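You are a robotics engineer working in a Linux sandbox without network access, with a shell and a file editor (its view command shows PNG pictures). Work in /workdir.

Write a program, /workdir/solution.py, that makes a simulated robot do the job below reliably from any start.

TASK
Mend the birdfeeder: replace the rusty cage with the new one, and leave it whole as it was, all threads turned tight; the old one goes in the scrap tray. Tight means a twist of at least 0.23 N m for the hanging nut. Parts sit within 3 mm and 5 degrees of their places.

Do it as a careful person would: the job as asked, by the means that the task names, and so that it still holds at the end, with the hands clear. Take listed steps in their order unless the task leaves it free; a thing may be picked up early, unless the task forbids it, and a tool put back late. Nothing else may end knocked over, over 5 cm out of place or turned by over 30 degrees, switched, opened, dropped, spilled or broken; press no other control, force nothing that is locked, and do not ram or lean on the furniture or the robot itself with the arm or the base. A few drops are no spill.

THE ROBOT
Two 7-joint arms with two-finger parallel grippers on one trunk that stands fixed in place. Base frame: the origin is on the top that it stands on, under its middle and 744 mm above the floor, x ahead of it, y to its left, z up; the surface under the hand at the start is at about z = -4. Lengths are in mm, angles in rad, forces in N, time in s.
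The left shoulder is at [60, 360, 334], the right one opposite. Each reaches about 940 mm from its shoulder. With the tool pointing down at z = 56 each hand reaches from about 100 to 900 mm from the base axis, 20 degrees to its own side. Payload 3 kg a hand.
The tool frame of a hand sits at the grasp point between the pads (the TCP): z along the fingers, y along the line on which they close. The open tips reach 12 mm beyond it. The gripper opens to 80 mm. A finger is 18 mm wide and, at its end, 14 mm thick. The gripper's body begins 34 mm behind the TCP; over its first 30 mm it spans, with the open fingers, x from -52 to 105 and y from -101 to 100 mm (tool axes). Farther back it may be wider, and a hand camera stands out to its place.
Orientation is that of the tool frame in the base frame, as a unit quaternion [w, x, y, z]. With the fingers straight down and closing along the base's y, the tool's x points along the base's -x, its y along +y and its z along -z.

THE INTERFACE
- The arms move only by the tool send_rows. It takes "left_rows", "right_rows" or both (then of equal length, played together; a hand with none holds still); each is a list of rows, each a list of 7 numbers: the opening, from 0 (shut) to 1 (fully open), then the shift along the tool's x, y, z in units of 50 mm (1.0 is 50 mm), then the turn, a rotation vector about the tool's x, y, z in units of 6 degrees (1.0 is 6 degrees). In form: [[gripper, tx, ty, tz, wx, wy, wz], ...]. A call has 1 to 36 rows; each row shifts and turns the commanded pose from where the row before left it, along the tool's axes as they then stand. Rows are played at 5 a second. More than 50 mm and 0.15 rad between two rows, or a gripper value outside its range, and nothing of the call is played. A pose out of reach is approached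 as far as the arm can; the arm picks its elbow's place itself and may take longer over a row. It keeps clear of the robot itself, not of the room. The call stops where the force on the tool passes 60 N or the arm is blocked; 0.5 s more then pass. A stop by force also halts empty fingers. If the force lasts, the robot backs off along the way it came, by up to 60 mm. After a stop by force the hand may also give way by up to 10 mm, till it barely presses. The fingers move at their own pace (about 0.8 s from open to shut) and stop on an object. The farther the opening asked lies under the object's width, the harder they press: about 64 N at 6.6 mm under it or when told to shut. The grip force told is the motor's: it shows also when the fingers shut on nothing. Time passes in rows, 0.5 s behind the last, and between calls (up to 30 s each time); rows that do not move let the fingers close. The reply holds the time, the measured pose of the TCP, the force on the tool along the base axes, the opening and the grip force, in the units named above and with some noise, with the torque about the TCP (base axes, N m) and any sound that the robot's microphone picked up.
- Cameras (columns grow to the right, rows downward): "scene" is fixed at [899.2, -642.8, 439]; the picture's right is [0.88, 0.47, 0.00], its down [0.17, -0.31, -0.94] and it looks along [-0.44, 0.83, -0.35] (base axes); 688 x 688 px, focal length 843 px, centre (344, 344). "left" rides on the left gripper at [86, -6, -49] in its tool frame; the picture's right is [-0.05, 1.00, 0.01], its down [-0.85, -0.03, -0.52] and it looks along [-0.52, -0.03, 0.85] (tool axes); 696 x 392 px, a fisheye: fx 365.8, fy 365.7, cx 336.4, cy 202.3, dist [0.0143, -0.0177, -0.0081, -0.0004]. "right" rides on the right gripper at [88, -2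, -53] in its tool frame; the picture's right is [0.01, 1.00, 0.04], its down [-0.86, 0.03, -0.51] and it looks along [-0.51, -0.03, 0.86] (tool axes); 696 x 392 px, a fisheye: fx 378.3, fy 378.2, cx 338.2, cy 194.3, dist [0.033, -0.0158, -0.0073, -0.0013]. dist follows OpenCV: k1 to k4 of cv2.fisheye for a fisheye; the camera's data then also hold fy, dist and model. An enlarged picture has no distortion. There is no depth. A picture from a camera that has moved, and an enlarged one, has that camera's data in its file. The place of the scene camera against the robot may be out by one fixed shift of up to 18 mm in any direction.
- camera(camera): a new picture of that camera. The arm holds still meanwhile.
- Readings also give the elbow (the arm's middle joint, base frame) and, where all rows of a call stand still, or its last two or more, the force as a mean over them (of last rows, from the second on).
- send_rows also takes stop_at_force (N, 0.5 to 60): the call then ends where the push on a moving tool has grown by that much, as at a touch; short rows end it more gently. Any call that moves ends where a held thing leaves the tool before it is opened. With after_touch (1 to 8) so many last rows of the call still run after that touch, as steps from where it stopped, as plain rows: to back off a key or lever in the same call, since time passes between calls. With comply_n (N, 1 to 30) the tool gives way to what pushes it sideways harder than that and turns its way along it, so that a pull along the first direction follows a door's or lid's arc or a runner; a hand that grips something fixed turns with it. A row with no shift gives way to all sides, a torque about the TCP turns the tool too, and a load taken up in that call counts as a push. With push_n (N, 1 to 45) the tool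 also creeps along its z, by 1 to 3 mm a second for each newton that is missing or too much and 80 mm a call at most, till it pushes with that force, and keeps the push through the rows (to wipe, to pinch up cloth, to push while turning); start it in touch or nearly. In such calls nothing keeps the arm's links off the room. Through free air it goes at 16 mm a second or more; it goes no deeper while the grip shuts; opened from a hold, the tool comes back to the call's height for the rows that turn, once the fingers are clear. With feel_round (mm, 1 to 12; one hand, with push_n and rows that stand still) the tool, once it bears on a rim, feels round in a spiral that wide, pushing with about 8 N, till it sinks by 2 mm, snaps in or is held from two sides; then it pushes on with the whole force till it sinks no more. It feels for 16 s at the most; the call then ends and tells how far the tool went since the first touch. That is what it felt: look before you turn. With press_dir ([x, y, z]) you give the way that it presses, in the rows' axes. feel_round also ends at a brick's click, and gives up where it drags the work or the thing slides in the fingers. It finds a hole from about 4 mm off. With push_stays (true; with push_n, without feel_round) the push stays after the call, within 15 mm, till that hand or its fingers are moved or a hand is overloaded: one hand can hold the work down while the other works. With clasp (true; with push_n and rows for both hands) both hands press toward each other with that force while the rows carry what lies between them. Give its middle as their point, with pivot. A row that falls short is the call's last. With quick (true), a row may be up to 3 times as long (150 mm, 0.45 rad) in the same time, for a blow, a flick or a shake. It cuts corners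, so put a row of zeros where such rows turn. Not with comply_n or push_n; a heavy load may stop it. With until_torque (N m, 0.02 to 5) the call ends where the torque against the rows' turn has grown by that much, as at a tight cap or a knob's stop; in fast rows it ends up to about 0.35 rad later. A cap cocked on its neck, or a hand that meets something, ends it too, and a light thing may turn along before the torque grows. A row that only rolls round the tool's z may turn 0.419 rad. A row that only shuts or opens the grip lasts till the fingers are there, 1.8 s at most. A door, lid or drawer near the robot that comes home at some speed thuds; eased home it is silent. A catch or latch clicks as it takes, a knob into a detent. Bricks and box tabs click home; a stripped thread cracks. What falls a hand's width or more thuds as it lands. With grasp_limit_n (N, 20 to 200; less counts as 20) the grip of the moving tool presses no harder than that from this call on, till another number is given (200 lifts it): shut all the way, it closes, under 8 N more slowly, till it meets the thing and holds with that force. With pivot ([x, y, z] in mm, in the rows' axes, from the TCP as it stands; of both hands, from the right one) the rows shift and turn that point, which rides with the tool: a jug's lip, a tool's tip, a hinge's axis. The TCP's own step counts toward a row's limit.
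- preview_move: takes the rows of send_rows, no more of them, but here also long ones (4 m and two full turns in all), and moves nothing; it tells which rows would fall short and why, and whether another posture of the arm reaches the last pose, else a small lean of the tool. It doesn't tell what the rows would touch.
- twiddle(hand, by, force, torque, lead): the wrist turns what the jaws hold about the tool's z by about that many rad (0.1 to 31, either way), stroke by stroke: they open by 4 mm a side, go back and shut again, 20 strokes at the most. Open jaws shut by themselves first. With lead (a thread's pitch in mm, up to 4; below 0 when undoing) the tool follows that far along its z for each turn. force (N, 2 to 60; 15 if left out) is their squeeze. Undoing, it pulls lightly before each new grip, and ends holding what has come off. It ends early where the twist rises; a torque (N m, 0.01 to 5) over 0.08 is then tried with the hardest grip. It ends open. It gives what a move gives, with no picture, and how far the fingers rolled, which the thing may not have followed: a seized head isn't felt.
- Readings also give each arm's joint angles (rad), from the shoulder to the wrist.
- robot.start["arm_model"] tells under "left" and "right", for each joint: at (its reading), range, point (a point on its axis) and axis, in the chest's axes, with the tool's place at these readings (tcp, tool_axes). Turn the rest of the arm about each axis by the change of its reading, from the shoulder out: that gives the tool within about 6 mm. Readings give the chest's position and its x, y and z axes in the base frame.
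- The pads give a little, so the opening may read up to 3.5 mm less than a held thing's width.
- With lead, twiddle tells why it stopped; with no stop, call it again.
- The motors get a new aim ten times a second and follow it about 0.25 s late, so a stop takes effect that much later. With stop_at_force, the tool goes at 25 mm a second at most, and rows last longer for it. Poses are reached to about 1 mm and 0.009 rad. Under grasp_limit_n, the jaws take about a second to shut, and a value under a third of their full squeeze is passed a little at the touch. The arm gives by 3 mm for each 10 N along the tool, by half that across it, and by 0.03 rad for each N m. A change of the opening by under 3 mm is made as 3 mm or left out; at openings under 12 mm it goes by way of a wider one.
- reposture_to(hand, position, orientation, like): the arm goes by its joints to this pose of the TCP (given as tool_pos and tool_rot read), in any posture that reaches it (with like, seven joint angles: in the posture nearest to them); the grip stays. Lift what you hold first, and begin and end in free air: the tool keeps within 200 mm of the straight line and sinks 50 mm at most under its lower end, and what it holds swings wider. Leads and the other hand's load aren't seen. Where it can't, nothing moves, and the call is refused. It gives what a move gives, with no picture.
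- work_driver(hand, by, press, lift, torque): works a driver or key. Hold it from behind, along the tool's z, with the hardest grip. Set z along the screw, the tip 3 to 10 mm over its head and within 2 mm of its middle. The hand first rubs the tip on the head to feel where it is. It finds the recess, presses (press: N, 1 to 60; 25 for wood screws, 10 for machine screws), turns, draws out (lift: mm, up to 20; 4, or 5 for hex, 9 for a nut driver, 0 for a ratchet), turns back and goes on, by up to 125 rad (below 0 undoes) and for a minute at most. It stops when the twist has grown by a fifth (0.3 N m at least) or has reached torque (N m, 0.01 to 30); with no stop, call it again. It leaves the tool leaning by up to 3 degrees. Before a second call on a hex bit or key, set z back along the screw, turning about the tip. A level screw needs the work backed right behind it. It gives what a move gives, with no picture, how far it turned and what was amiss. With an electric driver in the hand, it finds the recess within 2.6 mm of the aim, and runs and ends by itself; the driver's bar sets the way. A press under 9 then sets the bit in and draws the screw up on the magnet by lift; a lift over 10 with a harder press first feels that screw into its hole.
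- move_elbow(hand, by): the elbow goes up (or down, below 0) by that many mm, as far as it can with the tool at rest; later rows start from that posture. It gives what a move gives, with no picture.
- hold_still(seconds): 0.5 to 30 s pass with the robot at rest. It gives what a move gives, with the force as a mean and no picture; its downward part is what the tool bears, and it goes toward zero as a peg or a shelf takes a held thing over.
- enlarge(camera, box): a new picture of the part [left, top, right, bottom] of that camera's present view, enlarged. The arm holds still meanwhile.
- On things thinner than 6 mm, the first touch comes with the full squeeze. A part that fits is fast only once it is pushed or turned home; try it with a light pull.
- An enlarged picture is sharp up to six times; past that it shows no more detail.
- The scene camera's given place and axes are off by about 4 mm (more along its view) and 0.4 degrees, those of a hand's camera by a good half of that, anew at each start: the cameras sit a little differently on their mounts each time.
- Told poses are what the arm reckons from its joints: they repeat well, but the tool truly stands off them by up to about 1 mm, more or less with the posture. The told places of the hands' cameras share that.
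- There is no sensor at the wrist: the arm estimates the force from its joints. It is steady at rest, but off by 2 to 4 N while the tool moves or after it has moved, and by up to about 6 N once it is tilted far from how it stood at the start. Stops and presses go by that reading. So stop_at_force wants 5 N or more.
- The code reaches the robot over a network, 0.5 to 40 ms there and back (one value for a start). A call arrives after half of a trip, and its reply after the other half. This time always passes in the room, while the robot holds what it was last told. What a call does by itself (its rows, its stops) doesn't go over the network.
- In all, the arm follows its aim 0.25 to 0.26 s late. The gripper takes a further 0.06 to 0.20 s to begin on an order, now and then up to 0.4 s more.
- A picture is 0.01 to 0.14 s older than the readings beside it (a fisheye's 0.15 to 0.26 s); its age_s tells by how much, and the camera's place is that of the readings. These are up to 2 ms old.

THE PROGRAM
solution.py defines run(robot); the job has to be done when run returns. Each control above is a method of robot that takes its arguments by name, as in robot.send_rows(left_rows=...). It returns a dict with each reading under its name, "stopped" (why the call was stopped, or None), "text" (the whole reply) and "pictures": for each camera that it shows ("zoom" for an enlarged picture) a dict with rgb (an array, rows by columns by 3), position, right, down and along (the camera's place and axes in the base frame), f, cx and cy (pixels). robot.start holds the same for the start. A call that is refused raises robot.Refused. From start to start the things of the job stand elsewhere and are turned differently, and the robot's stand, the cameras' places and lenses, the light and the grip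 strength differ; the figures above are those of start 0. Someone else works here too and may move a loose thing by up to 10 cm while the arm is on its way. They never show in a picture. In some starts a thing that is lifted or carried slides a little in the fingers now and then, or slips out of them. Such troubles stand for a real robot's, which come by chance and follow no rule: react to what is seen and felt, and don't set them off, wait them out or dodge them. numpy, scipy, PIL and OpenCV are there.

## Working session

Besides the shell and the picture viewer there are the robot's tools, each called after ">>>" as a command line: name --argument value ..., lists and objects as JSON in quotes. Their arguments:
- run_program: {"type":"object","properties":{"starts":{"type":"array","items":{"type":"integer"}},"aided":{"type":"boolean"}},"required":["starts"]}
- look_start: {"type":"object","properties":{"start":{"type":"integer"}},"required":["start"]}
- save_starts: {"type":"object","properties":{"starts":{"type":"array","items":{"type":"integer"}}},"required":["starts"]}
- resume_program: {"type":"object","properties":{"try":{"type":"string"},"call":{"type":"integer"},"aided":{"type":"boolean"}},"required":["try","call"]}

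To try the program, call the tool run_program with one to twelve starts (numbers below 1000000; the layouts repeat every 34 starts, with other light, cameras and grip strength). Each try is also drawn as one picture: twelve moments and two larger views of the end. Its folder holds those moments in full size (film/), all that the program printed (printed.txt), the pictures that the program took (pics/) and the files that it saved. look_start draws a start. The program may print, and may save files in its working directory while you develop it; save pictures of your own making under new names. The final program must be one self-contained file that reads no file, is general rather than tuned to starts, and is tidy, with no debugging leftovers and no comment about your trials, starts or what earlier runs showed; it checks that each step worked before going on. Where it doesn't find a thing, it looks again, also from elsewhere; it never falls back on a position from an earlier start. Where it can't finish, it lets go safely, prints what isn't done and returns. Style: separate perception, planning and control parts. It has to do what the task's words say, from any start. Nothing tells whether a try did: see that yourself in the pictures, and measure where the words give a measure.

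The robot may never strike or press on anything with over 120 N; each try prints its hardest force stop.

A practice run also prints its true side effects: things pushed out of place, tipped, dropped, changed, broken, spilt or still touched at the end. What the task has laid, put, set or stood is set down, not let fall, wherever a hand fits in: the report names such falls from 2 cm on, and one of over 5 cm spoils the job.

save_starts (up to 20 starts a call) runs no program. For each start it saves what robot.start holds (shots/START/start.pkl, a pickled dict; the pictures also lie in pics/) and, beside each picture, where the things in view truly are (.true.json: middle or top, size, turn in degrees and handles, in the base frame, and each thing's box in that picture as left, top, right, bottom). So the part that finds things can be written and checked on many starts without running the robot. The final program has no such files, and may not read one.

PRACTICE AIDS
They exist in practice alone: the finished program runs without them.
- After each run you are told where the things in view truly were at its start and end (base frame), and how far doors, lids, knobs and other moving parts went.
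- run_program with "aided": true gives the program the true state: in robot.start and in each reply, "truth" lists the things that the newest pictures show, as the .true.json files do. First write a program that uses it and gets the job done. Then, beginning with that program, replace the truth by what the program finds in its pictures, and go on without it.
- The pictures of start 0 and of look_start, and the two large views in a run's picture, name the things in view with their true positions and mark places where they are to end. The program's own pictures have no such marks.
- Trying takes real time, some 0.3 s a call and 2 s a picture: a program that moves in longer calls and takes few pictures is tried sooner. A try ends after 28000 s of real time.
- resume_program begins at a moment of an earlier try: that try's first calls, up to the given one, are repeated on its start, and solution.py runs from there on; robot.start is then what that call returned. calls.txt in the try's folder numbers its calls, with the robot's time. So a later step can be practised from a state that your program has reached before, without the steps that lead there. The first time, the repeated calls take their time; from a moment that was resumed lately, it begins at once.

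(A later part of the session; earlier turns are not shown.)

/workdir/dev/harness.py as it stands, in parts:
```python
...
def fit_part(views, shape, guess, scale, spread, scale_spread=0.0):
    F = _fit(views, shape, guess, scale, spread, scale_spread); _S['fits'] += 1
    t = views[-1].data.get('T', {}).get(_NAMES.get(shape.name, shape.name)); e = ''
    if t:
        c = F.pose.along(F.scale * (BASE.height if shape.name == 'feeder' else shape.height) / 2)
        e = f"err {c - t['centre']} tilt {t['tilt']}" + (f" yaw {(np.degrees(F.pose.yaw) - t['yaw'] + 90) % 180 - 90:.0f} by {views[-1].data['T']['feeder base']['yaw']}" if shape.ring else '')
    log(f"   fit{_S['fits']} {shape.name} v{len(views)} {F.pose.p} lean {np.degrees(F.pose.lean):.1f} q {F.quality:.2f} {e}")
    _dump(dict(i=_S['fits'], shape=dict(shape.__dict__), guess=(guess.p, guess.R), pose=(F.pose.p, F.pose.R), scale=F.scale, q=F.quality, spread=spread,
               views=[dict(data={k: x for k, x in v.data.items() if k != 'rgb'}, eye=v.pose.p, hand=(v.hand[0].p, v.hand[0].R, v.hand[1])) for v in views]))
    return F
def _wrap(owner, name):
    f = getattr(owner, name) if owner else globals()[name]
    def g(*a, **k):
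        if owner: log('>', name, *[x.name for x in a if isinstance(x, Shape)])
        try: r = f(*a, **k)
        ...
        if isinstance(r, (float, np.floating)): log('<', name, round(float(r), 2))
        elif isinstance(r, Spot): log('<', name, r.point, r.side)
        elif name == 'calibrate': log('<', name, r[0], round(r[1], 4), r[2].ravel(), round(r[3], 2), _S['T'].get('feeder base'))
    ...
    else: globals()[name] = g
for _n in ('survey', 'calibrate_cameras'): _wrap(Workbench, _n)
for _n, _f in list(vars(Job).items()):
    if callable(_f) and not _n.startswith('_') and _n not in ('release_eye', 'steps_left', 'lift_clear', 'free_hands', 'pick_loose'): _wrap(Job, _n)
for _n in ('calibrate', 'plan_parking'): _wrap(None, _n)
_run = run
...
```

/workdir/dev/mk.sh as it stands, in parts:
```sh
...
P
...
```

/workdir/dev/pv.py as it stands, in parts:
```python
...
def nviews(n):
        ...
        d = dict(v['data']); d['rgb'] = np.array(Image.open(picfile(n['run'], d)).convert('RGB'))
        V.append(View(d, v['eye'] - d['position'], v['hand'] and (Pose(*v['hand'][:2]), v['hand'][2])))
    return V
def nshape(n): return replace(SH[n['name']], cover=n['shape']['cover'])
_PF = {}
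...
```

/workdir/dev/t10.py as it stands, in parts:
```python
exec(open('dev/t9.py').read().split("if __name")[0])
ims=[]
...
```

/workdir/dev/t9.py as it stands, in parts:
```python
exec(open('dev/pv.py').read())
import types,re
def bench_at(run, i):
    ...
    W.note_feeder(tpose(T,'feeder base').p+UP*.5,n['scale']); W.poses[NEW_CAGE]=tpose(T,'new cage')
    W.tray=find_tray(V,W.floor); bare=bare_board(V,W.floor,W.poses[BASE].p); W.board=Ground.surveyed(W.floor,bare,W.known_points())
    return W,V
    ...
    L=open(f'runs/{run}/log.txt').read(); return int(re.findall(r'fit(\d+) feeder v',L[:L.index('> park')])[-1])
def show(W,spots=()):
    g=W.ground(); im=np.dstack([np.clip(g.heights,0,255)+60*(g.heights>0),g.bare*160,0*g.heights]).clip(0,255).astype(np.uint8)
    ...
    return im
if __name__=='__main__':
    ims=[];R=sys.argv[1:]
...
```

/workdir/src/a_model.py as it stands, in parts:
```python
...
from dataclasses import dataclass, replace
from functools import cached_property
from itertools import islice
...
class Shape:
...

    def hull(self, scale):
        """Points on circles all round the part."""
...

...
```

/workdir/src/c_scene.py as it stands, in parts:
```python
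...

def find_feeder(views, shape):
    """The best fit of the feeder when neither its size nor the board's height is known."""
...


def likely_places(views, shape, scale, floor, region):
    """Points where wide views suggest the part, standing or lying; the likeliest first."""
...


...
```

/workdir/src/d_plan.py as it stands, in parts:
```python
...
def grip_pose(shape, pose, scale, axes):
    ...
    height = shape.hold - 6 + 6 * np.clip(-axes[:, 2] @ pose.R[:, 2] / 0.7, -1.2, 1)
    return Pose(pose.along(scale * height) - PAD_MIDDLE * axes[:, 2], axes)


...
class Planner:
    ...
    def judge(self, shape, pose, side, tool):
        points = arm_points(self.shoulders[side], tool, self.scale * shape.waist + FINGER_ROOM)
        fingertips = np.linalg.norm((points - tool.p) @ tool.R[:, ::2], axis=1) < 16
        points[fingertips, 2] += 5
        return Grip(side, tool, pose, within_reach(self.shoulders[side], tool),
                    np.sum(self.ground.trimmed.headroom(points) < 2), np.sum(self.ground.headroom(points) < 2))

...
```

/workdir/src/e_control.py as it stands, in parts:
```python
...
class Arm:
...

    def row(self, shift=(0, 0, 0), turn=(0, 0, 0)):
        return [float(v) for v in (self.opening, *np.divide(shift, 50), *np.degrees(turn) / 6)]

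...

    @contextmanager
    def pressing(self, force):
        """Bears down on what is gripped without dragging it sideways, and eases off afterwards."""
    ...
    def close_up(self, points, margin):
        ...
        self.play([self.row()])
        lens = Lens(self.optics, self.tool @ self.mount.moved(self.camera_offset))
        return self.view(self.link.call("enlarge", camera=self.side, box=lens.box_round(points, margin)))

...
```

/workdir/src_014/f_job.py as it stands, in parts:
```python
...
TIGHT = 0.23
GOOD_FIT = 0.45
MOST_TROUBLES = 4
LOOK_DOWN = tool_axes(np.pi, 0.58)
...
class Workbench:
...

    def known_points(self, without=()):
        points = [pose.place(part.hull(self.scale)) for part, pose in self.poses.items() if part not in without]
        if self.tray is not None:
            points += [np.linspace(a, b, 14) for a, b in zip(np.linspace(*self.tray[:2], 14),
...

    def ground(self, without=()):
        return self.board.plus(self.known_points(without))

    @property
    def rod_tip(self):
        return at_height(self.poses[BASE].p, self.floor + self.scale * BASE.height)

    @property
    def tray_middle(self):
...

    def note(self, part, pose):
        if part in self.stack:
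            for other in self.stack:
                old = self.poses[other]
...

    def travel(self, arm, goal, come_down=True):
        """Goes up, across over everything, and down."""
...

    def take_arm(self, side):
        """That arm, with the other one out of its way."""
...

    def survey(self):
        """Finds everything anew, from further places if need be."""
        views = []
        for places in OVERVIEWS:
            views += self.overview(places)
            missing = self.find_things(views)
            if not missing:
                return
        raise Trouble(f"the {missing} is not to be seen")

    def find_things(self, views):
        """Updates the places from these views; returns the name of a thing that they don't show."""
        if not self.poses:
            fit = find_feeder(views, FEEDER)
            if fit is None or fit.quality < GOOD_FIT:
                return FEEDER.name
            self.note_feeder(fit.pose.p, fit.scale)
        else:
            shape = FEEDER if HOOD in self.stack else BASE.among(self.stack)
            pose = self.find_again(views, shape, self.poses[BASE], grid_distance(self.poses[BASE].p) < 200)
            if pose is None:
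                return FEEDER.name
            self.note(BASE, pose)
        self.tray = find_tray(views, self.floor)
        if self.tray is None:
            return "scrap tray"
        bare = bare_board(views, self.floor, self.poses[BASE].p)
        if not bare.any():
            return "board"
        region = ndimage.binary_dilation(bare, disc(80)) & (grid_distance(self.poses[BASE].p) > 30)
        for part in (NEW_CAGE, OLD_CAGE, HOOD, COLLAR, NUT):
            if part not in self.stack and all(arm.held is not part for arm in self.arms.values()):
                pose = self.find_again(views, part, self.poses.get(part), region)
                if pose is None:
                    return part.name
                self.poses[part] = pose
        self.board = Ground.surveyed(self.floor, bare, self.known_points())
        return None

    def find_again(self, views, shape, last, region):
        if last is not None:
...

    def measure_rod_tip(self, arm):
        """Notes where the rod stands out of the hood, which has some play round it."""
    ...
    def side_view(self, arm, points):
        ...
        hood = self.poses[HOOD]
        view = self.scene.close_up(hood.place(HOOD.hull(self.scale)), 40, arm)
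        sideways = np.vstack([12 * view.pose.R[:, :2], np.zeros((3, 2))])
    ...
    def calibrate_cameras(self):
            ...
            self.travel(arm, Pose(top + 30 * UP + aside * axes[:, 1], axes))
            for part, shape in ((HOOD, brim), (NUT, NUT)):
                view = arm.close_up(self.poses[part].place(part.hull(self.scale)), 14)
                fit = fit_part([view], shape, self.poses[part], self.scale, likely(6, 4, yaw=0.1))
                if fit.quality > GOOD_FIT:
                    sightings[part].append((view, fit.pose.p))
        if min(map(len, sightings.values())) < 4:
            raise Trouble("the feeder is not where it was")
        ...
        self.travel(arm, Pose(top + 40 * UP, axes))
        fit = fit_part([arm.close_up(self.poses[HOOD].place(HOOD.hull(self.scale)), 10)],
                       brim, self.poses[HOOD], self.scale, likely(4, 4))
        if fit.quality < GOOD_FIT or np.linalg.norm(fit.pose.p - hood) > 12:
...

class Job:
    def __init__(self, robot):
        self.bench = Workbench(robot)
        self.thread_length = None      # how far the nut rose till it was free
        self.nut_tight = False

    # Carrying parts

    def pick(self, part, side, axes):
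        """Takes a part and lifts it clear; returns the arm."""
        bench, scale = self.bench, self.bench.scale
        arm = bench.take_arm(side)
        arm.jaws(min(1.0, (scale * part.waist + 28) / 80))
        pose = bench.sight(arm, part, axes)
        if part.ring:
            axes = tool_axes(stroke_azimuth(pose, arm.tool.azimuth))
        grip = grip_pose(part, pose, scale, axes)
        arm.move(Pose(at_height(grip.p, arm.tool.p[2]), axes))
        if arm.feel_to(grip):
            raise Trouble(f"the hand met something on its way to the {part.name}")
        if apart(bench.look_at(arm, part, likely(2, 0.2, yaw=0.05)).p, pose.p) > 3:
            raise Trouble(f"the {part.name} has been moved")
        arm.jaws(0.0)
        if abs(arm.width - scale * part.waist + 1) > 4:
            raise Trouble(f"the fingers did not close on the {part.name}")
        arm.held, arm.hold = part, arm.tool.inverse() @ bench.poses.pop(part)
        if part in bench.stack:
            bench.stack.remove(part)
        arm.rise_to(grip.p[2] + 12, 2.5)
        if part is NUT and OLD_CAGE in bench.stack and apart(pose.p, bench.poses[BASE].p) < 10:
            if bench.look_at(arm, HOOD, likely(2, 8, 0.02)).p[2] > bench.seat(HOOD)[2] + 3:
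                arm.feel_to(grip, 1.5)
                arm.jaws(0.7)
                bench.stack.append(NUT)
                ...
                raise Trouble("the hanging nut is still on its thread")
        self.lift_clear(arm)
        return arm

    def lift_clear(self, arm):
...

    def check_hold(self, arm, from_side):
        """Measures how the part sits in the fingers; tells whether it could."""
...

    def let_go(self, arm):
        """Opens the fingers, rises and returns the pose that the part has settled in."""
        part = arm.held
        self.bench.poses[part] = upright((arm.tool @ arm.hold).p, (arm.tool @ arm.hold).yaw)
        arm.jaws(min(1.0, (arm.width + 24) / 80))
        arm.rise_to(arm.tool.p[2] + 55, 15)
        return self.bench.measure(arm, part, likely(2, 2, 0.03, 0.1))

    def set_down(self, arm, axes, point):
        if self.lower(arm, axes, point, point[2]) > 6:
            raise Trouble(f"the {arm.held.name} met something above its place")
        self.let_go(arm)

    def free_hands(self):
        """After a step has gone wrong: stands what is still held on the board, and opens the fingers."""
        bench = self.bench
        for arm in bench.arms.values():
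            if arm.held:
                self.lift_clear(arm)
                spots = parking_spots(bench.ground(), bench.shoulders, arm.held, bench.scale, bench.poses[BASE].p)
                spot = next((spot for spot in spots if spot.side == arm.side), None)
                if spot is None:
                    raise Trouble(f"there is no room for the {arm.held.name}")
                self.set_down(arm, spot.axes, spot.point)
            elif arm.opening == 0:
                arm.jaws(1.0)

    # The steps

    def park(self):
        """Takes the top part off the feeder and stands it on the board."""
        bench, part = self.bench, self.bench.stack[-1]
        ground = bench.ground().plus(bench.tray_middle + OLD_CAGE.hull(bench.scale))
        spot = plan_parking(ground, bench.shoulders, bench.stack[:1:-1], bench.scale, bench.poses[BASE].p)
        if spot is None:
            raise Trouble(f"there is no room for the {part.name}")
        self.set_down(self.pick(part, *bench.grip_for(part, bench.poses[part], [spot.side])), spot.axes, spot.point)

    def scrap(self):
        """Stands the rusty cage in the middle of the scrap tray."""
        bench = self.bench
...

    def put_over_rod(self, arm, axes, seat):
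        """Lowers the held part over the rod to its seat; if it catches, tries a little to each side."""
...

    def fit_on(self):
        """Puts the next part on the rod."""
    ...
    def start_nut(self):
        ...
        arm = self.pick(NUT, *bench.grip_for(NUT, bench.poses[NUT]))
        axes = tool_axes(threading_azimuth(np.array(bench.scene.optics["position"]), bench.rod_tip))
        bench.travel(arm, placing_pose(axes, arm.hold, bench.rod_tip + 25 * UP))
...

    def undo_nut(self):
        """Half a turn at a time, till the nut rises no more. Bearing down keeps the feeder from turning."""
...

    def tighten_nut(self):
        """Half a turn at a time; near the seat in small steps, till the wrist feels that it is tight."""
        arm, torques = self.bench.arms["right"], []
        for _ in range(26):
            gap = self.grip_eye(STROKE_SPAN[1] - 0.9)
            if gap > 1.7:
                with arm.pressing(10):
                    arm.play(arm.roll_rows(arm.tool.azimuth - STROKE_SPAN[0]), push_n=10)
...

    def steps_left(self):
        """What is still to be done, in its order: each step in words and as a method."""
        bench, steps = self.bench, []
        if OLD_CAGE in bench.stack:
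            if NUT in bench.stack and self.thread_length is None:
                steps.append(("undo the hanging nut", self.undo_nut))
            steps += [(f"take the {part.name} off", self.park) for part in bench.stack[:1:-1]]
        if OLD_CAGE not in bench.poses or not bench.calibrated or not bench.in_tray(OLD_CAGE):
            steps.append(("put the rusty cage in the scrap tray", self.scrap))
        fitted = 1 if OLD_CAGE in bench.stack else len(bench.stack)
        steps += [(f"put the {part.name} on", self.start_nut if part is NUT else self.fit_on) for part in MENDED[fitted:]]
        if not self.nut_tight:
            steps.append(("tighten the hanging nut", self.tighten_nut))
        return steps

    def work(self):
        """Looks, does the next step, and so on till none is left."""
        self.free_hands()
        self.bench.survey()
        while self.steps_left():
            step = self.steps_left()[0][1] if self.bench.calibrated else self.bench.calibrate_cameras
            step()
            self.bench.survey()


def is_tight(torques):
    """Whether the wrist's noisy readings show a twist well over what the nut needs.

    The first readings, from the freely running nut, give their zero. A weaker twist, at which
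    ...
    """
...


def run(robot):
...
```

```bash
cd /workdir && python3 - <<'EOF'
exec(open('dev/ed.py').read())
sub('a','from functools import cached_property','from functools import cached_property, lru_cache')
sub('a','    def hull(self, scale):','    @lru_cache(maxsize=32)\n    def hull(self, scale):')
sub('d','''        fingertips = np.linalg.norm((points - tool.p) @ tool.R[:, ::2], axis=1) < 16
        points[fingertips, 2] += 5
''','')
sub('d','np.sum(self.ground.trimmed.headroom(points) < 2), np.sum(self.ground.headroom(points) < 2))','np.sum(self.ground.trimmed.headroom(points) < 1), np.sum(self.ground.headroom(points) < 1))')
sub('d','''    return Pose(pose.along(scale * height) - PAD_MIDDLE * axes[:, 2], axes)
''','''    tool = Pose(pose.along(scale * height) - PAD_MIDDLE * axes[:, 2], axes)
    hand = tool.place(hand_points(scale * shape.waist + FINGER_ROOM))
    return tool.moved(UP * np.clip(pose.place(shape.hull(scale))[:, 2].min() + 2 - hand[:, 2].min(), 0, 5))
''')
cut('f','MOST_TROUBLES = 4','    def known_points','''MOST_TRIES = 8      # for each step
LOOK_DOWN = tool_axes(np.pi, 0.58)
OVERVIEWS = [{"left": (540, 290, 410), "right": (540, -130, 410)},
             {"left": (640, 150, 400), "right": (600, -300, 400)},
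             {"left": (600, 350, 400), "right": (450, -20, 400)}]
ASIDE = {"left": (430, 340, 410), "right": (520, -330, 410)}


class Whereabouts(dict):
    """The poses of the parts that have been found and are not in a hand."""

    def __missing__(self, part):
        raise Trouble(f"the {part.name} is not to be seen")


class Workbench:
    """What is known of the things on the board, and the looks that keep it up to date."""

    def __init__(self, robot):
        link = Link(robot)
        self.arms = {side: Arm(link, side) for side in ("left", "right")}
        self.scene, self.calibrated = SceneCamera(link), False
        self.stack = list(AS_FOUND)      # the parts that are together
        self.poses = Whereabouts()
        self.scale = self.floor = self.tray = self.board = None

''')
sub('f','GOOD_FIT = 0.45\n','GOOD_FIT = 0.45     # quality that confirms a part where it is expected\nSURE_FIT = 0.6      # and where it is not\n')
sub('f','''    def ground(self, without=()):
        return self.board.plus(self.known_points(without))
''','''    def planner(self, without=()):
        shoulders = {side: arm.shoulder for side, arm in self.arms.items()}
        return Planner(self.board.plus(self.known_points(without)), shoulders, self.scale, self.poses[BASE].p)
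''')
cut('f','    def known_points','        if self.tray is not None','''    def hull(self, part):
        return self.poses[part].place(part.hull(self.scale))

    def known_points(self, without=()):
        points = [self.hull(part) for part in self.poses if part not in without]
''')
cut('f','    def note(self','        if part in self.stack:\n            for other','''    def goes_on_next(self, part):
        return any(order[:len(self.stack) + 1] == (*self.stack, part) for order in (AS_FOUND, MENDED))

    def on_rod(self, part, pose):
        return apart(pose.p, self.rod_tip) < part.section[0][0] + 5

    def in_tray(self, part, inset):
        middle = self.hull(part).mean(0)
        return cv2.pointPolygonTest(np.float32(self.tray[:, :2]), tuple(middle[:2]), True) > inset

    def grip_for(self, part, pose=None, side=None):
        """The best grip on a part, where it is or in another pose."""
        pose = pose or self.poses[part]
        return self.planner([part, *self.stack] if self.on_rod(part, pose) else [part]).working_grip(part, pose, side)

    def stray_part(self, wanted):
        """A loose part that has tumbled or is in the way, or the wanted one if no hand gets at it."""
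        for part, pose in self.poses.items():
            if part in self.stack or (self.on_rod(part, pose) if part is wanted else part is OLD_CAGE):
                continue
            in_the_way = apart(pose.p, self.rod_tip) < BASE.radius or part is not OLD_CAGE and self.in_tray(part, 0)
            if in_the_way or pose.lean > STANDING or part is wanted and not self.grip_for(part).free:
                return part
        return None

    def note(self, part, pose):
        if pose.lean < STANDING:
            pose = upright(pose.p, pose.yaw)
''')
cut('f','    def travel(self','    def take_arm','''    def travel(self, arm, goal):
        """Goes up, across over everything, and down; with a load, slowly."""
        points, pace = hand_points(arm.width), 20.0 if arm.held else 40.0
        if arm.held:
            points = np.vstack([points, arm.hold.place(arm.held.hull(self.scale))])
        height = self.planner().ground.cruise_height(arm.tool, goal, points) if self.board else goal.p[2]
        if apart(arm.tool.p, goal.p) < 15 and abs(arm.tool.azimuth - goal.azimuth) < 0.3:
            height = min(height, max(arm.tool.p[2], goal.p[2]))
        arm.rise_to(height, 0.7 * pace)
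        arm.move(Pose(at_height(goal.p, max(height, goal.p[2])), goal.R), pace)
        if height > goal.p[2] + 0.5:
            arm.move(goal, 20)

''')
cut('f','    def survey(self','    def measure_rod_tip','''    def survey(self):
        """Finds everything anew, from further places if need be."""
        views, workplace = [], min((arm.tool.p for arm in self.arms.values()), key=lambda point: point[2])
        for index, places in enumerate(OVERVIEWS):
            views += self.overview(places)
            missing = self.find_fixtures(views)
            if not missing and self.find_parts(views, workplace, 80 * 2 ** index):
                return
        if missing:
            raise Trouble(f"the {missing} is not to be seen")

    def stands_at(self, views, shape, pose):
        fit = fit_part(views, shape, pose, self.scale, likely(3, 2, yaw=0.1))
        return fit.quality > GOOD_FIT and apart(fit.pose.p, pose.p) < 8

    def find_fixtures(self, views):
        """Notes where the feeder and the tray are; returns the name of one that the views don't show."""
        for view in views:
            view.leave_out([])
        shapes = (FEEDER, BASE.among(self.stack))
        if BASE not in self.poses:
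            fit = find_standing(views, shapes[:1], np.linspace(0.88, 1.12, 7), 0.0)
            if fit is None or fit.quality < GOOD_FIT:
                return FEEDER.name
            self.note_feeder(fit.pose.p, fit.scale)
        elif not any(self.stands_at(views, shape, self.poses[BASE]) for shape in shapes):
            fit = find_standing(views, shapes, [self.scale], self.floor)
            if fit is None or fit.quality < GOOD_FIT:
                return FEEDER.name
            self.note(BASE, fit.pose)
        tray = find_tray(views, self.floor)
        if tray is None:
            return "scrap tray"
        self.tray = tray
        return None

    def find_parts(self, views, workplace, beyond):
        """Notes where the loose parts are, up to that far beyond the board; tells whether all were found."""
        bare = bare_board(views, self.floor, self.poses[BASE].p)
        if not bare.any():
            return False
        loose = [part for part in (NEW_CAGE, OLD_CAGE, HOOD, COLLAR, NUT) if part not in self.stack]
        for part in loose:
            if part in self.poses and not self.stands_at(self.masked(views, part), part, self.poses[part]):
                del self.poses[part]
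        region = CELL * ndimage.distance_transform_edt(~bare) < beyond
        for part in loose:
            if part not in self.poses and not self.find_on_rod(part):
                places = likely_places(self.masked(views, part), part, self.scale, self.floor, region)
                self.find_near(part, places[:4] + [at_height(workplace, self.floor)])
        self.board = Ground.surveyed(self.floor, bare, self.known_points())
        return all(part in self.poses for part in loose)

    def masked(self, views, part):
        """The views without the other parts, which might hide this one or be taken for it."""
        others = [other for other in self.poses if other is not part and (other is not BASE or part is HOOD)]
        for view in views:
            view.leave_out(map(self.hull, others))
        return views

    def close_ups(self, points):
        """One after the other, from the hands whose cameras show these points, the nearest first."""
        for arm in sorted(self.arms.values(), key=lambda arm: apart(arm.tool.p, points.mean(0))):
            if arm.lens.shows(arm.lens.project(points.mean(0)), 15):
                yield arm.close_up(points, 25)

    def find_on_rod(self, part):
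        """Looks whether a part has slid down the rod to its seat."""
        seated = upright(self.seat(part))
        if not self.goes_on_next(part):
            return False
        views = list(self.close_ups(seated.place(part.hull(self.scale))))
        fit = fit_part(views, part.among(self.stack), seated.moved(2 * UP), self.scale, likely(3, 3, 0.06, 0.8))
        if fit.quality > GOOD_FIT and self.on_rod(part, fit.pose):
            self.note(part, fit.pose)
            if OLD_CAGE in (*self.stack, part):
                self.stack.append(part)
        return part in self.poses

    def find_near(self, part, places):
        for place in places:
            for view in self.close_ups(place + part.hull(self.scale)):
                fit = find_tumbled(*self.masked([view], part), part, self.scale, place)
                if fit and fit.quality > SURE_FIT:
                    self.note(part, fit.pose)
                    return

    def look_at(self, arm, part, spread):
        """The pose of a part from a close-up of where it should be."""
        shape = part.among(self.stack) if part in self.stack else part
        fit = fit_part([arm.close_up(self.hull(part), 12)], shape, self.poses[part], self.scale, spread)
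        if fit.quality < GOOD_FIT:
            self.forget(part)
            raise Trouble(f"the {part.name} is not where it should be")
        return fit.pose

    def forget(self, part):
        if part not in self.stack:
            del self.poses[part]

    def measure(self, arm, part, spread):
        """Looks at a part and notes its place."""
        pose = self.look_at(arm, part, spread)
        self.note(part, pose)
        return pose

    def sight(self, arm, part, axes, turn=0.8):
        """Goes over a part with open fingers and measures its pose. The nut may have turned by `turn`."""
        pose, clear = self.poses[part], self.hull(part)[:, 2].max() + 25 + 40 * np.hypot(*axes[:2, 2])
        self.travel(arm, Pose(at_height(pose.along(self.scale * part.hold), clear), axes))
        spread = likely(5, 3, 0.12, 0.12) if pose.lean > STANDING else likely(5, 3, yaw=turn if part.ring else 0)
        return self.measure(arm, part, spread)

''')
sub('f','view = self.scene.close_up(hood.place(HOOD.hull(self.scale)), 40, arm)','view = self.scene.close_up(self.hull(HOOD), 40, arm)')
sub('f','''            for part, shape in ((HOOD, brim), (NUT, NUT)):
                view = arm.close_up(self.poses[part].place(part.hull(self.scale)), 14)
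''','''            for part, shape in ((HOOD, brim),) if aside else ((HOOD, brim), (NUT, NUT)):
                view = arm.close_up(self.hull(part), 14)
''')
sub('f','if min(map(len, sightings.values())) < 4:','if len(sightings[HOOD]) < 4 or len(sightings[NUT]) < 2:')
sub('f','''        fit = fit_part([arm.close_up(self.poses[HOOD].place(HOOD.hull(self.scale)), 10)],
                       brim, self.poses[HOOD], self.scale, likely(4, 4))''','''        fit = fit_part([arm.close_up(self.hull(HOOD), 10)], brim, self.poses[HOOD], self.scale, likely(4, 4))''')
cut('f','class Job:','    def check_hold','''class Job:
    def __init__(self, robot):
        self.bench = Workbench(robot)
        self.thread_length = None      # how far the nut rose till it was free
        self.scrapped = self.nut_tight = False

    # Carrying parts

    def pick(self, part, grip):
        """Takes a part and lifts it a little; returns the arm."""
        bench, scale = self.bench, self.bench.scale
        arm = bench.take_arm(grip.side)
        arm.jaws(min(1.0, (scale * part.waist + FINGER_ROOM) / 80))
        bench.poses[part] = grip.pose
        pose = bench.sight(arm, part, grip.tool.R, turn=0.3)
        tool = grip_pose(part, pose, scale, swing(grip.pose.R[:, 2], pose.R[:, 2]) @ grip.tool.R)
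        arm.move(Pose(at_height(tool.p, arm.tool.p[2]), tool.R))
        if arm.feel_to(tool) and arm.tool.p[2] > tool.p[2] + 2:
            bench.forget(part)
            raise Trouble(f"the hand met something on its way to the {part.name}")
        if apart(bench.look_at(arm, part, likely(2, 0.2, yaw=0.05)).p, pose.p) > 3:
            raise Trouble(f"the {part.name} has been moved")
        arm.jaws(0.0)
        if abs(arm.width - scale * part.waist + 1) > 4:
            bench.forget(part)
            raise Trouble(f"the fingers did not close on the {part.name}")
        arm.held, arm.hold = part, arm.tool.inverse() @ bench.poses.pop(part)
        if part in bench.stack:
            bench.stack.remove(part)
        arm.rise_to(tool.p[2] + 12, 2.5)
        return arm

''')
cut('f','    def let_go(self','    def put_over_rod','''    def let_go(self, arm):
        """Opens the fingers, rises and returns the pose that the part has settled in."""
        part, pose = arm.held, arm.tool @ arm.hold
        self.bench.poses[part] = upright(pose.p, pose.yaw)
        arm.release()
        return self.bench.measure(arm, part, likely(2, 2, 0.03, 0.1))

    def set_down(self, arm, spot):
        if self.lower(arm, spot.tool.R, spot.pose.p, spot.pose.p[2]) > 6:
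            raise Trouble(f"the {arm.held.name} met something above its place")
        self.let_go(arm)

    def put_aside(self, arm):
        """Sets the held part on the board, as upright as the hand can turn it."""
        self.check_hold(arm, False)
        goal = self.bench.planner().setting_down(arm.held, arm.side, arm.hold)
        if goal is None:
            raise Trouble(f"there is no room for the {arm.held.name}")
        self.bench.travel(arm, goal.moved(20 * UP))
        arm.feel_to(goal.moved(-8 * UP), 1.0, 6)
        arm.release()

    def free_hands(self):
        """After a step has gone wrong: puts aside what is still held, and opens the fingers."""
        for arm in self.bench.arms.values():
            if arm.held:
                self.put_aside(arm)
            elif arm.opening == 0:
                arm.release()

    # The steps

    def stand_up(self, part):
        """Brings a stray part to a free place."""
        grip = self.bench.planner([part]).rescue_grip(part, self.bench.poses[part])
        if grip is None:
            self.bench.forget(part)
            raise Trouble(f"no hand gets at the {part.name}")
        self.put_aside(self.pick(part, grip))

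    def park(self, part):
        """Takes the top part off the feeder and stands it on the board."""
        bench = self.bench
        spot = bench.planner().plus(bench.tray_middle + OLD_CAGE.hull(bench.scale)).parking(bench.stack[:1:-1])
        if spot is None:
            raise Trouble(f"there is no room for the {part.name}")
        arm = self.pick(part, bench.grip_for(part, side=spot.side))
        if part is NUT:
            self.check_nut_free(arm)
        self.set_down(arm, spot)

    def check_nut_free(self, arm):
        """If the feeder has come up with the nut, sets it down again."""
        bench = self.bench
        if bench.look_at(arm, HOOD, likely(2, 8, 0.02)).p[2] > bench.seat(HOOD)[2] + 3:
            arm.feel_to(arm.tool.moved(-13 * UP), 1.0, 6)
            bench.stack.append(NUT)
            self.thread_length = None
            self.let_go(arm)
            raise Trouble("the hanging nut is still on its thread")

    def scrap(self, part):
        """Stands the part in the middle of the scrap tray."""
        bench = self.bench
        self.set_down(self.pick(part, bench.grip_for(part)), bench.grip_for(part, upright(bench.tray_middle)))
        self.scrapped = True

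''')
sub('f','''                return
            self.lift_clear(arm)
''','''                return
''')
cut('f','    def fit_on(self','        axes = tool_axes(threading','''    def fit_on(self, part):
        """Puts the next part on the rod."""
        bench = self.bench
        grip = bench.grip_for(part)
        axes = bench.grip_for(part, upright(bench.seat(part)), grip.side).tool.R
        if not bench.on_rod(part, grip.pose):
            bench.sight(bench.take_arm(grip.side), BASE, axes)
        arm = self.pick(part, grip)
        self.put_over_rod(arm, axes, bench.seat(part))
        self.leave_on_rod(arm, bench.seat(part))

    def start_nut(self, part):
        """Sets the nut on the rod's tip and gives it its first half turn."""
        bench = self.bench
        arm = self.pick(part, bench.grip_for(part))
''')
sub('f','def undo_nut(self):','def undo_nut(self, _):')
sub('f','def tighten_nut(self):','def tighten_nut(self, _):')
sub('f','''        arm, torques = self.bench.arms["right"], []
        for _ in range(26):
            gap = self.grip_eye(STROKE_SPAN[1] - 0.9)
            if gap > 1.7:
''','''        arm, gaps, torques = self.bench.arms["right"], [], []
        while len(gaps) < 26:
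            gaps.append(self.grip_eye(STROKE_SPAN[1] - 0.9))
            stalled = len(gaps) > 3 and gaps[-4] - gaps[-1] < 0.7 * THREAD_PITCH
            if gaps[-1] > 1.7 and not stalled:
''')
cut('f','    def steps_left(self','def is_tight','''    def steps_left(self):
        """What is still to be done, in its order: the words for each step, its method and its part."""
        stack, steps = self.bench.stack, []
        if OLD_CAGE in stack:
            if NUT in stack and self.thread_length is None:
                steps.append(("undo the {}", self.undo_nut, NUT))
            steps += [("take the {} off", self.park, part) for part in stack[:1:-1]]
        if not self.scrapped:
            steps.append(("put the {} in the scrap tray", self.scrap, OLD_CAGE))
        steps += [("put the {} on", self.start_nut if part is NUT else self.fit_on, part)
                  for part in MENDED[1 if OLD_CAGE in stack else len(stack):]]
        if not self.nut_tight:
            steps.append(("tighten the {}", self.tighten_nut, NUT))
        return steps

    def advance(self):
        """Looks the work over and does the next thing; tells whether there was anything left to do."""
        bench = self.bench
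        self.free_hands()
        bench.survey()
        if OLD_CAGE in bench.poses and not bench.in_tray(OLD_CAGE, 15):
            self.scrapped = False
        if not self.steps_left():
            return False
        _, step, part = self.steps_left()[0]
        if not bench.calibrated:
            bench.calibrate_cameras()
        elif stray := bench.stray_part(part):
            self.stand_up(stray)
        else:
            step(part)
        return True

    def withdraw(self):
        """Empties the hands and takes them out of the way."""
        self.free_hands()
        for side in self.bench.arms:
            self.bench.take_arm(side)


''')
cut('f','def run(robot)',None,'''def run(robot):
    job, tries = Job(robot), Counter()
    while tries[len(job.steps_left())] < MOST_TRIES:
        tries[len(job.steps_left())] += 1
        try:
            if not job.advance():
                print("The feeder is mended.")
                return
        except Trouble as trouble:
            print(f"Trouble: {trouble}.")
    try:
        job.withdraw()
    except Trouble as trouble:
        print(f"Trouble: {trouble}.")
    undone = [words.format(part.name) for words, _, part in job.steps_left()]
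    print("Not done:", "; ".join(undone) or "the last look over the work")
''')
cut('c','def find_feeder(','def likely_places','''def find_standing(views, shapes, scales, floor):
    """The best fit of any of the shapes, standing anywhere, at about one of the scales; or None."""
    everywhere = np.ones(GRID.shape[:2], bool)
    fits = [fit_part(views, shape, pose, scale, likely(6, 8), scale_spread=0.02) for shape in shapes
            for _, pose in sweep(views, shape, upright(floor * UP), np.mean(scales), everywhere, 1) for scale in scales]
    return max(fits, key=lambda fit: fit.quality, default=None)


''')
sub('e','''        lens = Lens(self.optics, self.tool @ self.mount.moved(self.camera_offset))
        return self.view(self.link.call("enlarge", camera=self.side, box=lens.box_round(points, margin)))''','''        return self.view(self.link.call("enlarge", camera=self.side, box=self.lens.box_round(points, margin)))''')
sub('e','''    def row(self, shift''','''    @property
    def lens(self):
        return Lens(self.optics, self.tool @ self.mount.moved(self.camera_offset))

    def row(self, shift''')
sub('e','''    @contextmanager
    def pressing''','''    def release(self):
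        """Opens the fingers a little and rises clear of what they held."""
        self.jaws(min(1.0, (self.width + 24) / 80))
        self.rise_to(self.tool.p[2] + 55, 15)

    @contextmanager
    def pressing''')
EOF
sed -n '/def lower/,/def let_go/p' src/f_job.py; grep -n "pose.p\[2\] - seat" src/f_job.py
```

```text
    def lower(self, arm, axes, point, entry):
        """Lowers the held part from the entry height till it bears; returns how far above the point."""
        onto_rod = apart(point, self.bench.rod_tip) < 10
        self.bench.travel(arm, placing_pose(axes, arm.hold, at_height(point, entry + 15)))
        if not self.check_hold(arm, onto_rod and arm.held is NUT) and onto_rod:
            raise Trouble(f"the {arm.held.name} does not show well in the fingers")
        goal = placing_pose(arm.tool.R, arm.hold, point)
        arm.move(goal.moved(UP * (entry - point[2] + 10)), 10)
        if not arm.feel_to(goal.moved(UP * (entry - point[2] - 6)), 1.5, 6) and entry > point[2] + 20:
            arm.feel_to(goal.moved(12 * UP), 4, 8)
        for _ in range(2):
            if arm.tool.p[2] > goal.p[2] + 0.7:
                arm.feel_to(goal.moved(-6 * UP), 1.0, 6)
        return arm.tool.p[2] - goal.p[2]

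    def let_go(self, arm):
434:        if abs(pose.p[2] - seat[2]) > 3 or pose.lean > 0.09:
```

```bash
cd /workdir && python3 - <<'EOF'
exec(open('dev/ed.py').read())
sub('f','GOOD_FIT = 0.45     # quality that confirms a part where it is expected\nSURE_FIT = 0.6      # and where it is not\n','GOOD_FIT = 0.45     # quality that confirms a part where it is expected,\nNEW_FIT = 0.55      # that finds it elsewhere,\nSURE_FIT = 0.75     # and that ends the search\n')
sub('f','self.scale = self.floor = self.tray = self.board = None','self.scale = self.floor = self.tray = self.bare = self.board = None')
sub('f','"""Notes where the feeder and the tray are;','"""Notes where feeder, tray and board are;')
sub('f','''        self.tray = tray
        return None
''','''        self.tray, self.bare = tray, bare_board(views, self.floor, self.poses[BASE].p)
        return None if self.bare.any() else "board"
''')
sub('f','''        bare = bare_board(views, self.floor, self.poses[BASE].p)
        if not bare.any():
            return False
''','')
cut('f','        region = CELL * ndimage.distance_transform_edt(~bare)','    def masked','''        region = CELL * ndimage.distance_transform_edt(~self.bare) < beyond
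        for part in loose:
            if part not in self.poses:
                places = likely_places(self.masked(views, part), part, self.scale, self.floor, region)
                self.find(part, places[:4] + [at_height(workplace, self.floor)])
        self.board = Ground.surveyed(self.floor, self.bare, self.known_points())
        return all(part in self.poses for part in loose)

''')
cut('f','    def find_on_rod(self','    def look_at','''    def close_fits(self, part, places):
        """Fits of a part on the rod, which it may have slid down, and then at these places."""
        if self.goes_on_next(part):
            seated = upright(self.seat(part) + 2 * UP)
            views = list(self.close_ups(seated.place(part.hull(self.scale))))
            yield fit_part(views, part.among(self.stack), seated, self.scale, likely(3, 3, 0.06, 0.8))
        for place in places:
            for view in self.close_ups(place + part.hull(self.scale)):
                if fit := find_tumbled(*self.masked([view], part), part, self.scale, place):
                    yield fit

    def find(self, part, places):
        """Notes a part where it shows best."""
        least = NEW_FIT
        for fit in self.close_fits(part, places):
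            if fit.quality > least:
                least = fit.quality
                self.note(part, fit.pose)
            if least > SURE_FIT:
                break
        coming_off = OLD_CAGE in (*self.stack, part) and self.goes_on_next(part)
        if coming_off and part in self.poses and self.on_rod(part, self.poses[part]):
            self.stack.append(part)

''')
h='dev/harness.py'
sub(h,"for _n in ('survey', 'calibrate_cameras'): _wrap(Workbench, _n)","for _n in ('survey', 'calibrate_cameras', 'find'): _wrap(Workbench, _n)\nfor _n in ('rescue_grip', 'setting_down', 'working_grip'): _wrap(Planner, _n, False)")
sub(h,"def _wrap(owner, name):","def _wrap(owner, name, say=True):")
sub(h,"if owner: log('>'","if owner and say: log('>'")
sub(h,"elif isinstance(r, Spot): log('<', name, r.point, r.side)","""elif isinstance(r, Grip): log('<', name, r.side, r.tool.p, f'az {np.degrees(r.tool.azimuth):.0f} tilt {np.degrees(np.arcsin(r.tool.R[2, 0])):.0f} reach {r.reachable} touch {r.touching} crowd {r.crowding}')
        elif name == 'setting_down' and r: log('<', name, r.p, f'az {np.degrees(r.azimuth):.0f} tilt {np.degrees(np.arcsin(r.R[2, 0])):.0f} lean {np.degrees((r @ a[3]).lean):.0f}')
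        elif name == 'likely_places': log('<', name, *[p[:2].round() for p in r[:5]])""")
sub(h,"('calibrate', 'plan_parking')","('calibrate', 'likely_places')")
sub(h,"'lift_clear', 'free_hands', 'pick_loose'","'free_hands', 'advance'")
sub(h,"""    F = _fit(views, shape, guess, scale, spread, scale_spread); _S['fits'] += 1
""","""    F = _fit(views, shape, guess, scale, spread, scale_spread)
    if not _S.get('quiet') and views: _note(F, views, shape, guess, spread)
    return F
_tumbled = find_tumbled
def find_tumbled(view, shape, scale, place):
    _S['quiet'] = True; F = _tumbled(view, shape, scale, place); _S['quiet'] = False
    log('   tumbled at', place)
    _note(F or Fit(upright(place), scale, 0, 0), [view], shape, upright(place), None)
    return F
def _note(F, views, shape, guess, spread):
    _S['fits'] += 1
""")
sub(h,"""hand=(v.hand[0].p, v.hand[0].R, v.hand[1])) for v in views]))
    return F
""","""hand=(v.hand[0].p, v.hand[0].R, v.hand[1]), clear=None if v.clear.all() else cv2.imencode('.png', np.uint8(v.clear))[1]) for v in views]))
""")
sub('dev/pv.py',"""v['hand'][2])))
""","""v['hand'][2])))
        if v.get('clear') is not None: V[-1].clear = cv2.imdecode(v['clear'], 0).astype(np.float32)
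""")
EOF
cat > dev/drops.py <<'EOF'
# usage: drops.py start:part@carry/phase/fraction,... ; writes dev/inject.py   (part: n h c o w; carry = n-th pick of it; phase: u(p) x(across) d(own))
import sys, pickle
P={}
for a in sys.argv[1:]:
    k,l=a.split(':'); st=pickle.load(open(f'shots/{k}/start.pkl','rb'))
    P[round(st['left_tool_pos'][0]),round(st['left_tool_pos'][1])]=[(dict(n='hanging nut',h='hood',c='collar',o='rusty cage',w='new cage')[x[0]],int(x[1]),x[2],float(x[3:])) for x in l.split(',')]
open('dev/inject.py','w').write('''
# ---- development only: opens the fingers on purpose, to practise picking up ----
_PLANS = %r
_D = dict(plan=[], picks=Counter())
_pick, _move, _run2 = Job.pick, Arm.move, run
def _p(self, part, grip):
    arm = _pick(self, part, grip); _D['picks'][part.name] += not _D.get('rescue'); return arm
Job.pick = _p
_stand = Job.stand_up
def _s(self, part):
    _D['rescue'] = True
    try: return _stand(self, part)
    finally: _D['rescue'] = False
Job.stand_up = _s
def _m(self, goal, step=40.0):
    d = goal.p - self.tool.p
    phase = 'x' if apart(goal.p, self.tool.p) > 40 else 'u' if d[2] > 14 else 'd' if d[2] < -3 else ''
    for item in _D['plan']:
        if self.held and not _D.get('rescue') and item[:3] == (self.held.name, _D['picks'][self.held.name], phase):
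            _D['plan'].remove(item)
            _move(self, between(self.tool, goal, [item[3]])[0], step)
            log('INJECT', item, (self.tool @ self.hold).p)
            self.link.call('send_rows', **{self.side + '_rows': [[(self.width + 8) / 80] + [0.0] * 6] * 3})
            self.play([self.row()] * 3)
    _move(self, goal, step)
Arm.move = _m
def run(robot):
    x, y = robot.start['left_tool_pos'][:2]
    _D['plan'] = next((list(v) for k, v in _PLANS.items() if abs(k[0] - x) + abs(k[1] - y) < 1.6), [])
    _run2(robot)
''' % P)
EOF
cat > dev/t11.py <<'EOF'
exec(open('dev/t9.py').read().split("def show")[0].replace('W.board=','W.bare=bare; W.board='))
def d(g): return g and f"{g.side[0]}{np.degrees(g.tool.azimuth):.0f}{'' if g.reachable else '!'}/{g.touching}/{g.crowding}"
for run in sys.argv[1:]:
    W,V=bench_at(run,first_park(run)); t=time.time(); out=[]
    for p in (NUT,HOOD,COLLAR):
        s=W.planner().plus(W.tray_middle+OLD_CAGE.hull(W.scale)).parking(W.stack[:1:-1])
        out+=[d(W.grip_for(p,side=s.side)),str(s.pose.p[:2].astype(int))+d(s)]; W.stack.remove(p); W.poses[p]=upright(s.pose.p,s.tool.azimuth)
    out+=['|',d(W.grip_for(OLD_CAGE)),d(W.grip_for(OLD_CAGE,upright(W.tray_middle))),'|']; W.stack.remove(OLD_CAGE); W.poses[OLD_CAGE]=upright(W.tray_middle)
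    for p in MENDED[1:]:
        g=W.grip_for(p); s=W.stray_part(p); out+=[d(g),d(W.grip_for(p,upright(W.seat(p)),g.side)),'STRAY' if s else '']; W.stack.append(p); W.poses[p]=upright(W.seat(p))
    print(run[9:],*out,f'{time.time()-t:.0f}s')
EOF
sh dev/mk.sh dev/harness.py && python3 dev/t11.py 013_start{0,3,4,5,6,8} 014_start{1,2,9,10,11,12,13,14,15,16,17}
```

```text
1686 solution.py
0 r360/0/0 [572 -80]r285/0/0 l160/0/1 [536 220]l200/0/0 r125/0/0 [ 576 -180]r125/0/0 | r125/0/0 r125/0/0 | l180/12/17 l160/0/1 STRAY r125/0/0 r125/0/0  l200/0/0 l160/0/1  r285/0/0 r360/0/0  0s
3 r360/0/0 [492   0]r270/0/0 l160/2/3 [648 264]l220/0/0 r125/0/0 [576   0]r125/0/0 | r125/0/0 r125/0/0 | r125/3/10 r125/0/0 STRAY r125/0/0 r125/0/0  l220/0/0 l160/2/3  r270/0/0 r360/0/0  0s
4 r180/0/0 [572 -88]r270/0/0 l200/0/0 [660 224]l220/0/0 r125/0/0 [ 596 -168]r125/0/0 | r125/0/0 r125/0/0 | r125/13/23 r125/0/0 STRAY r125/0/0 r125/0/0  l220/0/0 l200/0/0  r270/0/0 r180/0/0  0s
5 r360/2/2 [ 628 -140]r285/0/0 l180/0/0 [612 148]l200/0/0 r125/0/0 [ 636 -240]r125/0/0 | r125/0/0 r125/0/0 | l200/0/0 l180/0/0  r125/0/0 r125/0/0  l220/0/0 l180/0/0  r285/0/0 r360/2/2  0s
6 r180/0/0 [600 -36]r285/0/0 l220/0/0 [588 272]l220/0/0 r125/0/0 [ 592 -124]r145/0/0 | r125/0/0 r125/0/0 | r145/6/11 r125/0/0 STRAY r145/0/0 r125/0/0  l220/0/0 l220/0/0  r285/0/0 r180/0/0  0s
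8 r180/0/0 [540 -84]r285/0/0 l200/0/0 [576 236]l220/0/0 r125/0/0 [ 584 -160]r145/0/0 | r125/0/0 r125/0/0 | r165/1/7 r125/0/0 STRAY r145/0/0 r125/0/0  l220/0/0 l200/0/0  r285/0/0 r180/0/0  0s
1 r180/0/0 [556 -76]r270/0/0 r125/0/0 [ 596 -180]r125/0/0 r125/0/0 [612 -52]r165/0/0 | r125/0/0 r125/0/0 | l220/0/0 l220/0/0  r165/0/0 r125/0/0  r125/0/0 r125/0/0  r270/0/0 r180/0/0  1s
2 r180/0/0 [532 -24]r300/0/0 l200/0/0 [588 224]l180/0/0 r125/0/0 [ 500 -100]r125/0/0 | r125/0/0 r125/0/0 | l220/0/0 l200/0/0  r125/0/0 r125/0/0  l220/0/0 l200/0/0  r300/0/0 r180/0/0  0s
9 r360/8/9 [532 -56]r285/0/0 l180/3/4 [604 224]l220/0/0 r145/0/0 [608 -32]r125/0/0 | r145/0/0 r125/0/0 | r165/3/14 r145/0/0 STRAY r125/0/0 r145/0/0  l220/0/0 l180/3/4  r285/0/0 r360/8/9  0s
10 r180/0/0 [ 540 -116]r270/0/0 l200/0/0 [640 160]l200/0/0 r125/0/0 [ 552 -204]r125/0/0 | r125/0/0 r125/0/0 | l180/0/0 l200/0/0  r125/0/0 r125/0/0  l220/0/0 l200/0/0  r270/0/0 r180/0/0  0s
11 r180/0/0 [ 588 -168]r285/0/0 l200/0/0 [612 144]l220/0/0 r125/0/0 [ 612 -240]r125/0/0 | r125/0/0 r125/0/0 | r165/2/10 r125/0/0 STRAY r125/0/0 r125/0/0  l220/0/0 l200/0/0  r285/0/0 r180/0/0  0s
12 r180/0/0 [576  24]r285/0/0 r125/0/0 [448  20]r125/0/0 r125/0/0 [556 -56]r125/0/0 | r125/0/0 r125/0/0 | l220/0/0 l200/0/0  r125/0/0 r125/0/0  r125/0/0 r125/0/0  r285/0/0 r180/0/0  0s
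13 r180/0/0 [ 528 -100]r270/0/0 l220/0/0 [568 220]l220/0/0 r125/0/0 [ 604 -136]r125/0/0 | r125/0/0 r125/0/0 | l200/3/3 l220/0/0 STRAY r125/0/0 r125/0/0  l220/0/0 l220/0/0  r270/0/0 r180/0/0  0s
14 r360/5/6 [532 -12]r285/0/0 l160/3/5 [628 232]l220/0/0 r125/0/0 [604  20]r125/0/0 | r125/0/0 r125/0/0 | r125/0/1 r125/0/0  l220/0/0 l160/3/5  l220/0/0 l160/3/5  r285/0/0 r360/5/6  0s
15 r360/0/0 [ 600 -128]r285/0/0 l180/0/0 [616 164]l160/0/0 r125/0/0 [ 612 -208]r125/0/0 | r125/0/0 r125/0/0 | l220/0/0 l180/0/0  r125/0/0 r125/0/0  l220/0/0 l180/0/0  r285/0/0 r360/0/0  0s
16 r195/0/0 [556 -68]r270/0/0 l160/0/2 [620 152]l160/0/0 r125/0/0 [ 536 -152]r125/0/0 | r125/0/0 r125/0/0 | l200/0/0 l160/0/2  r125/0/0 r125/0/0  l220/0/0 l160/0/2  r270/0/0 r195/0/0  0s
17 r180/0/0 [560 -32]r285/0/0 l200/0/0 [576 356]l200/0/0 r125/0/0 [ 608 -100]r125/0/0 | r125/0/0 r125/0/0 | l180/0/0 l200/0/0  r125/0/0 r125/0/0  l200/0/0 l200/0/0  r285/0/0 r180/0/0  0s
```

```bash
cd /workdir && cat > dev/t12.py <<'EOF'
exec(open('dev/t9.py').read().split("def show")[0].replace('W.board=','W.bare=bare; W.board='))
def show(W,P,g,part):
    G=P.ground; im=np.dstack([np.clip(G.heights,0,255)+60*(G.heights>0),G.bare*160,0*G.heights]).clip(0,255).astype(np.uint8)
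    im=cv2.resize(im,None,fx=2,fy=2,interpolation=0)
    pts=arm_points(P.shoulders[g.side],g.tool,W.scale*part.waist+28); h=G.trimmed.headroom(pts)
    for p,x in sorted(zip(pts,h),key=lambda a:-a[1]): c=(p-GRID[0,0])/2; cv2.circle(im,(int(c[1]),int(c[0])),2 if x<1 else 0,(255,255,0) if x<1 else (255,255,255),-1)
    print(((pts[h<1]-g.tool.p)@g.tool.R).round().astype(int).tolist()[:3], (pts[h<1][:3,2]-W.floor).round())
    return im
if __name__=='__main__':
  ims=[];R=sys.argv[1:]
  for run in R:
    W,V=bench_at(run,first_park(run))
    for p in (NUT,HOOD,COLLAR):
        s=W.planner().plus(W.tray_middle+OLD_CAGE.hull(W.scale)).parking(W.stack[:1:-1]); W.stack.remove(p); W.poses[p]=upright(s.pose.p,s.tool.azimuth)
    W.stack.remove(OLD_CAGE); W.poses[OLD_CAGE]=upright(W.tray_middle)
    ims+=[show(W,W.planner([NEW_CAGE]),W.grip_for(NEW_CAGE),NEW_CAGE),V[0].data['rgb']]
  mont(ims,2,560)
EOF
python3 dev/t12.py 013_start0 013_start4 014_start9
```

```text
[[125, 65, -16], [148, 65, -4], [126, 41, -16]] [211. 219. 211.]
[[0, -102, -34], [12, -102, -34], [24, -102, -34]] [130. 138. 147.]
[[108, -50, -34], [115, -50, -50], [101, -181, -50]] [196. 212. 203.]
```

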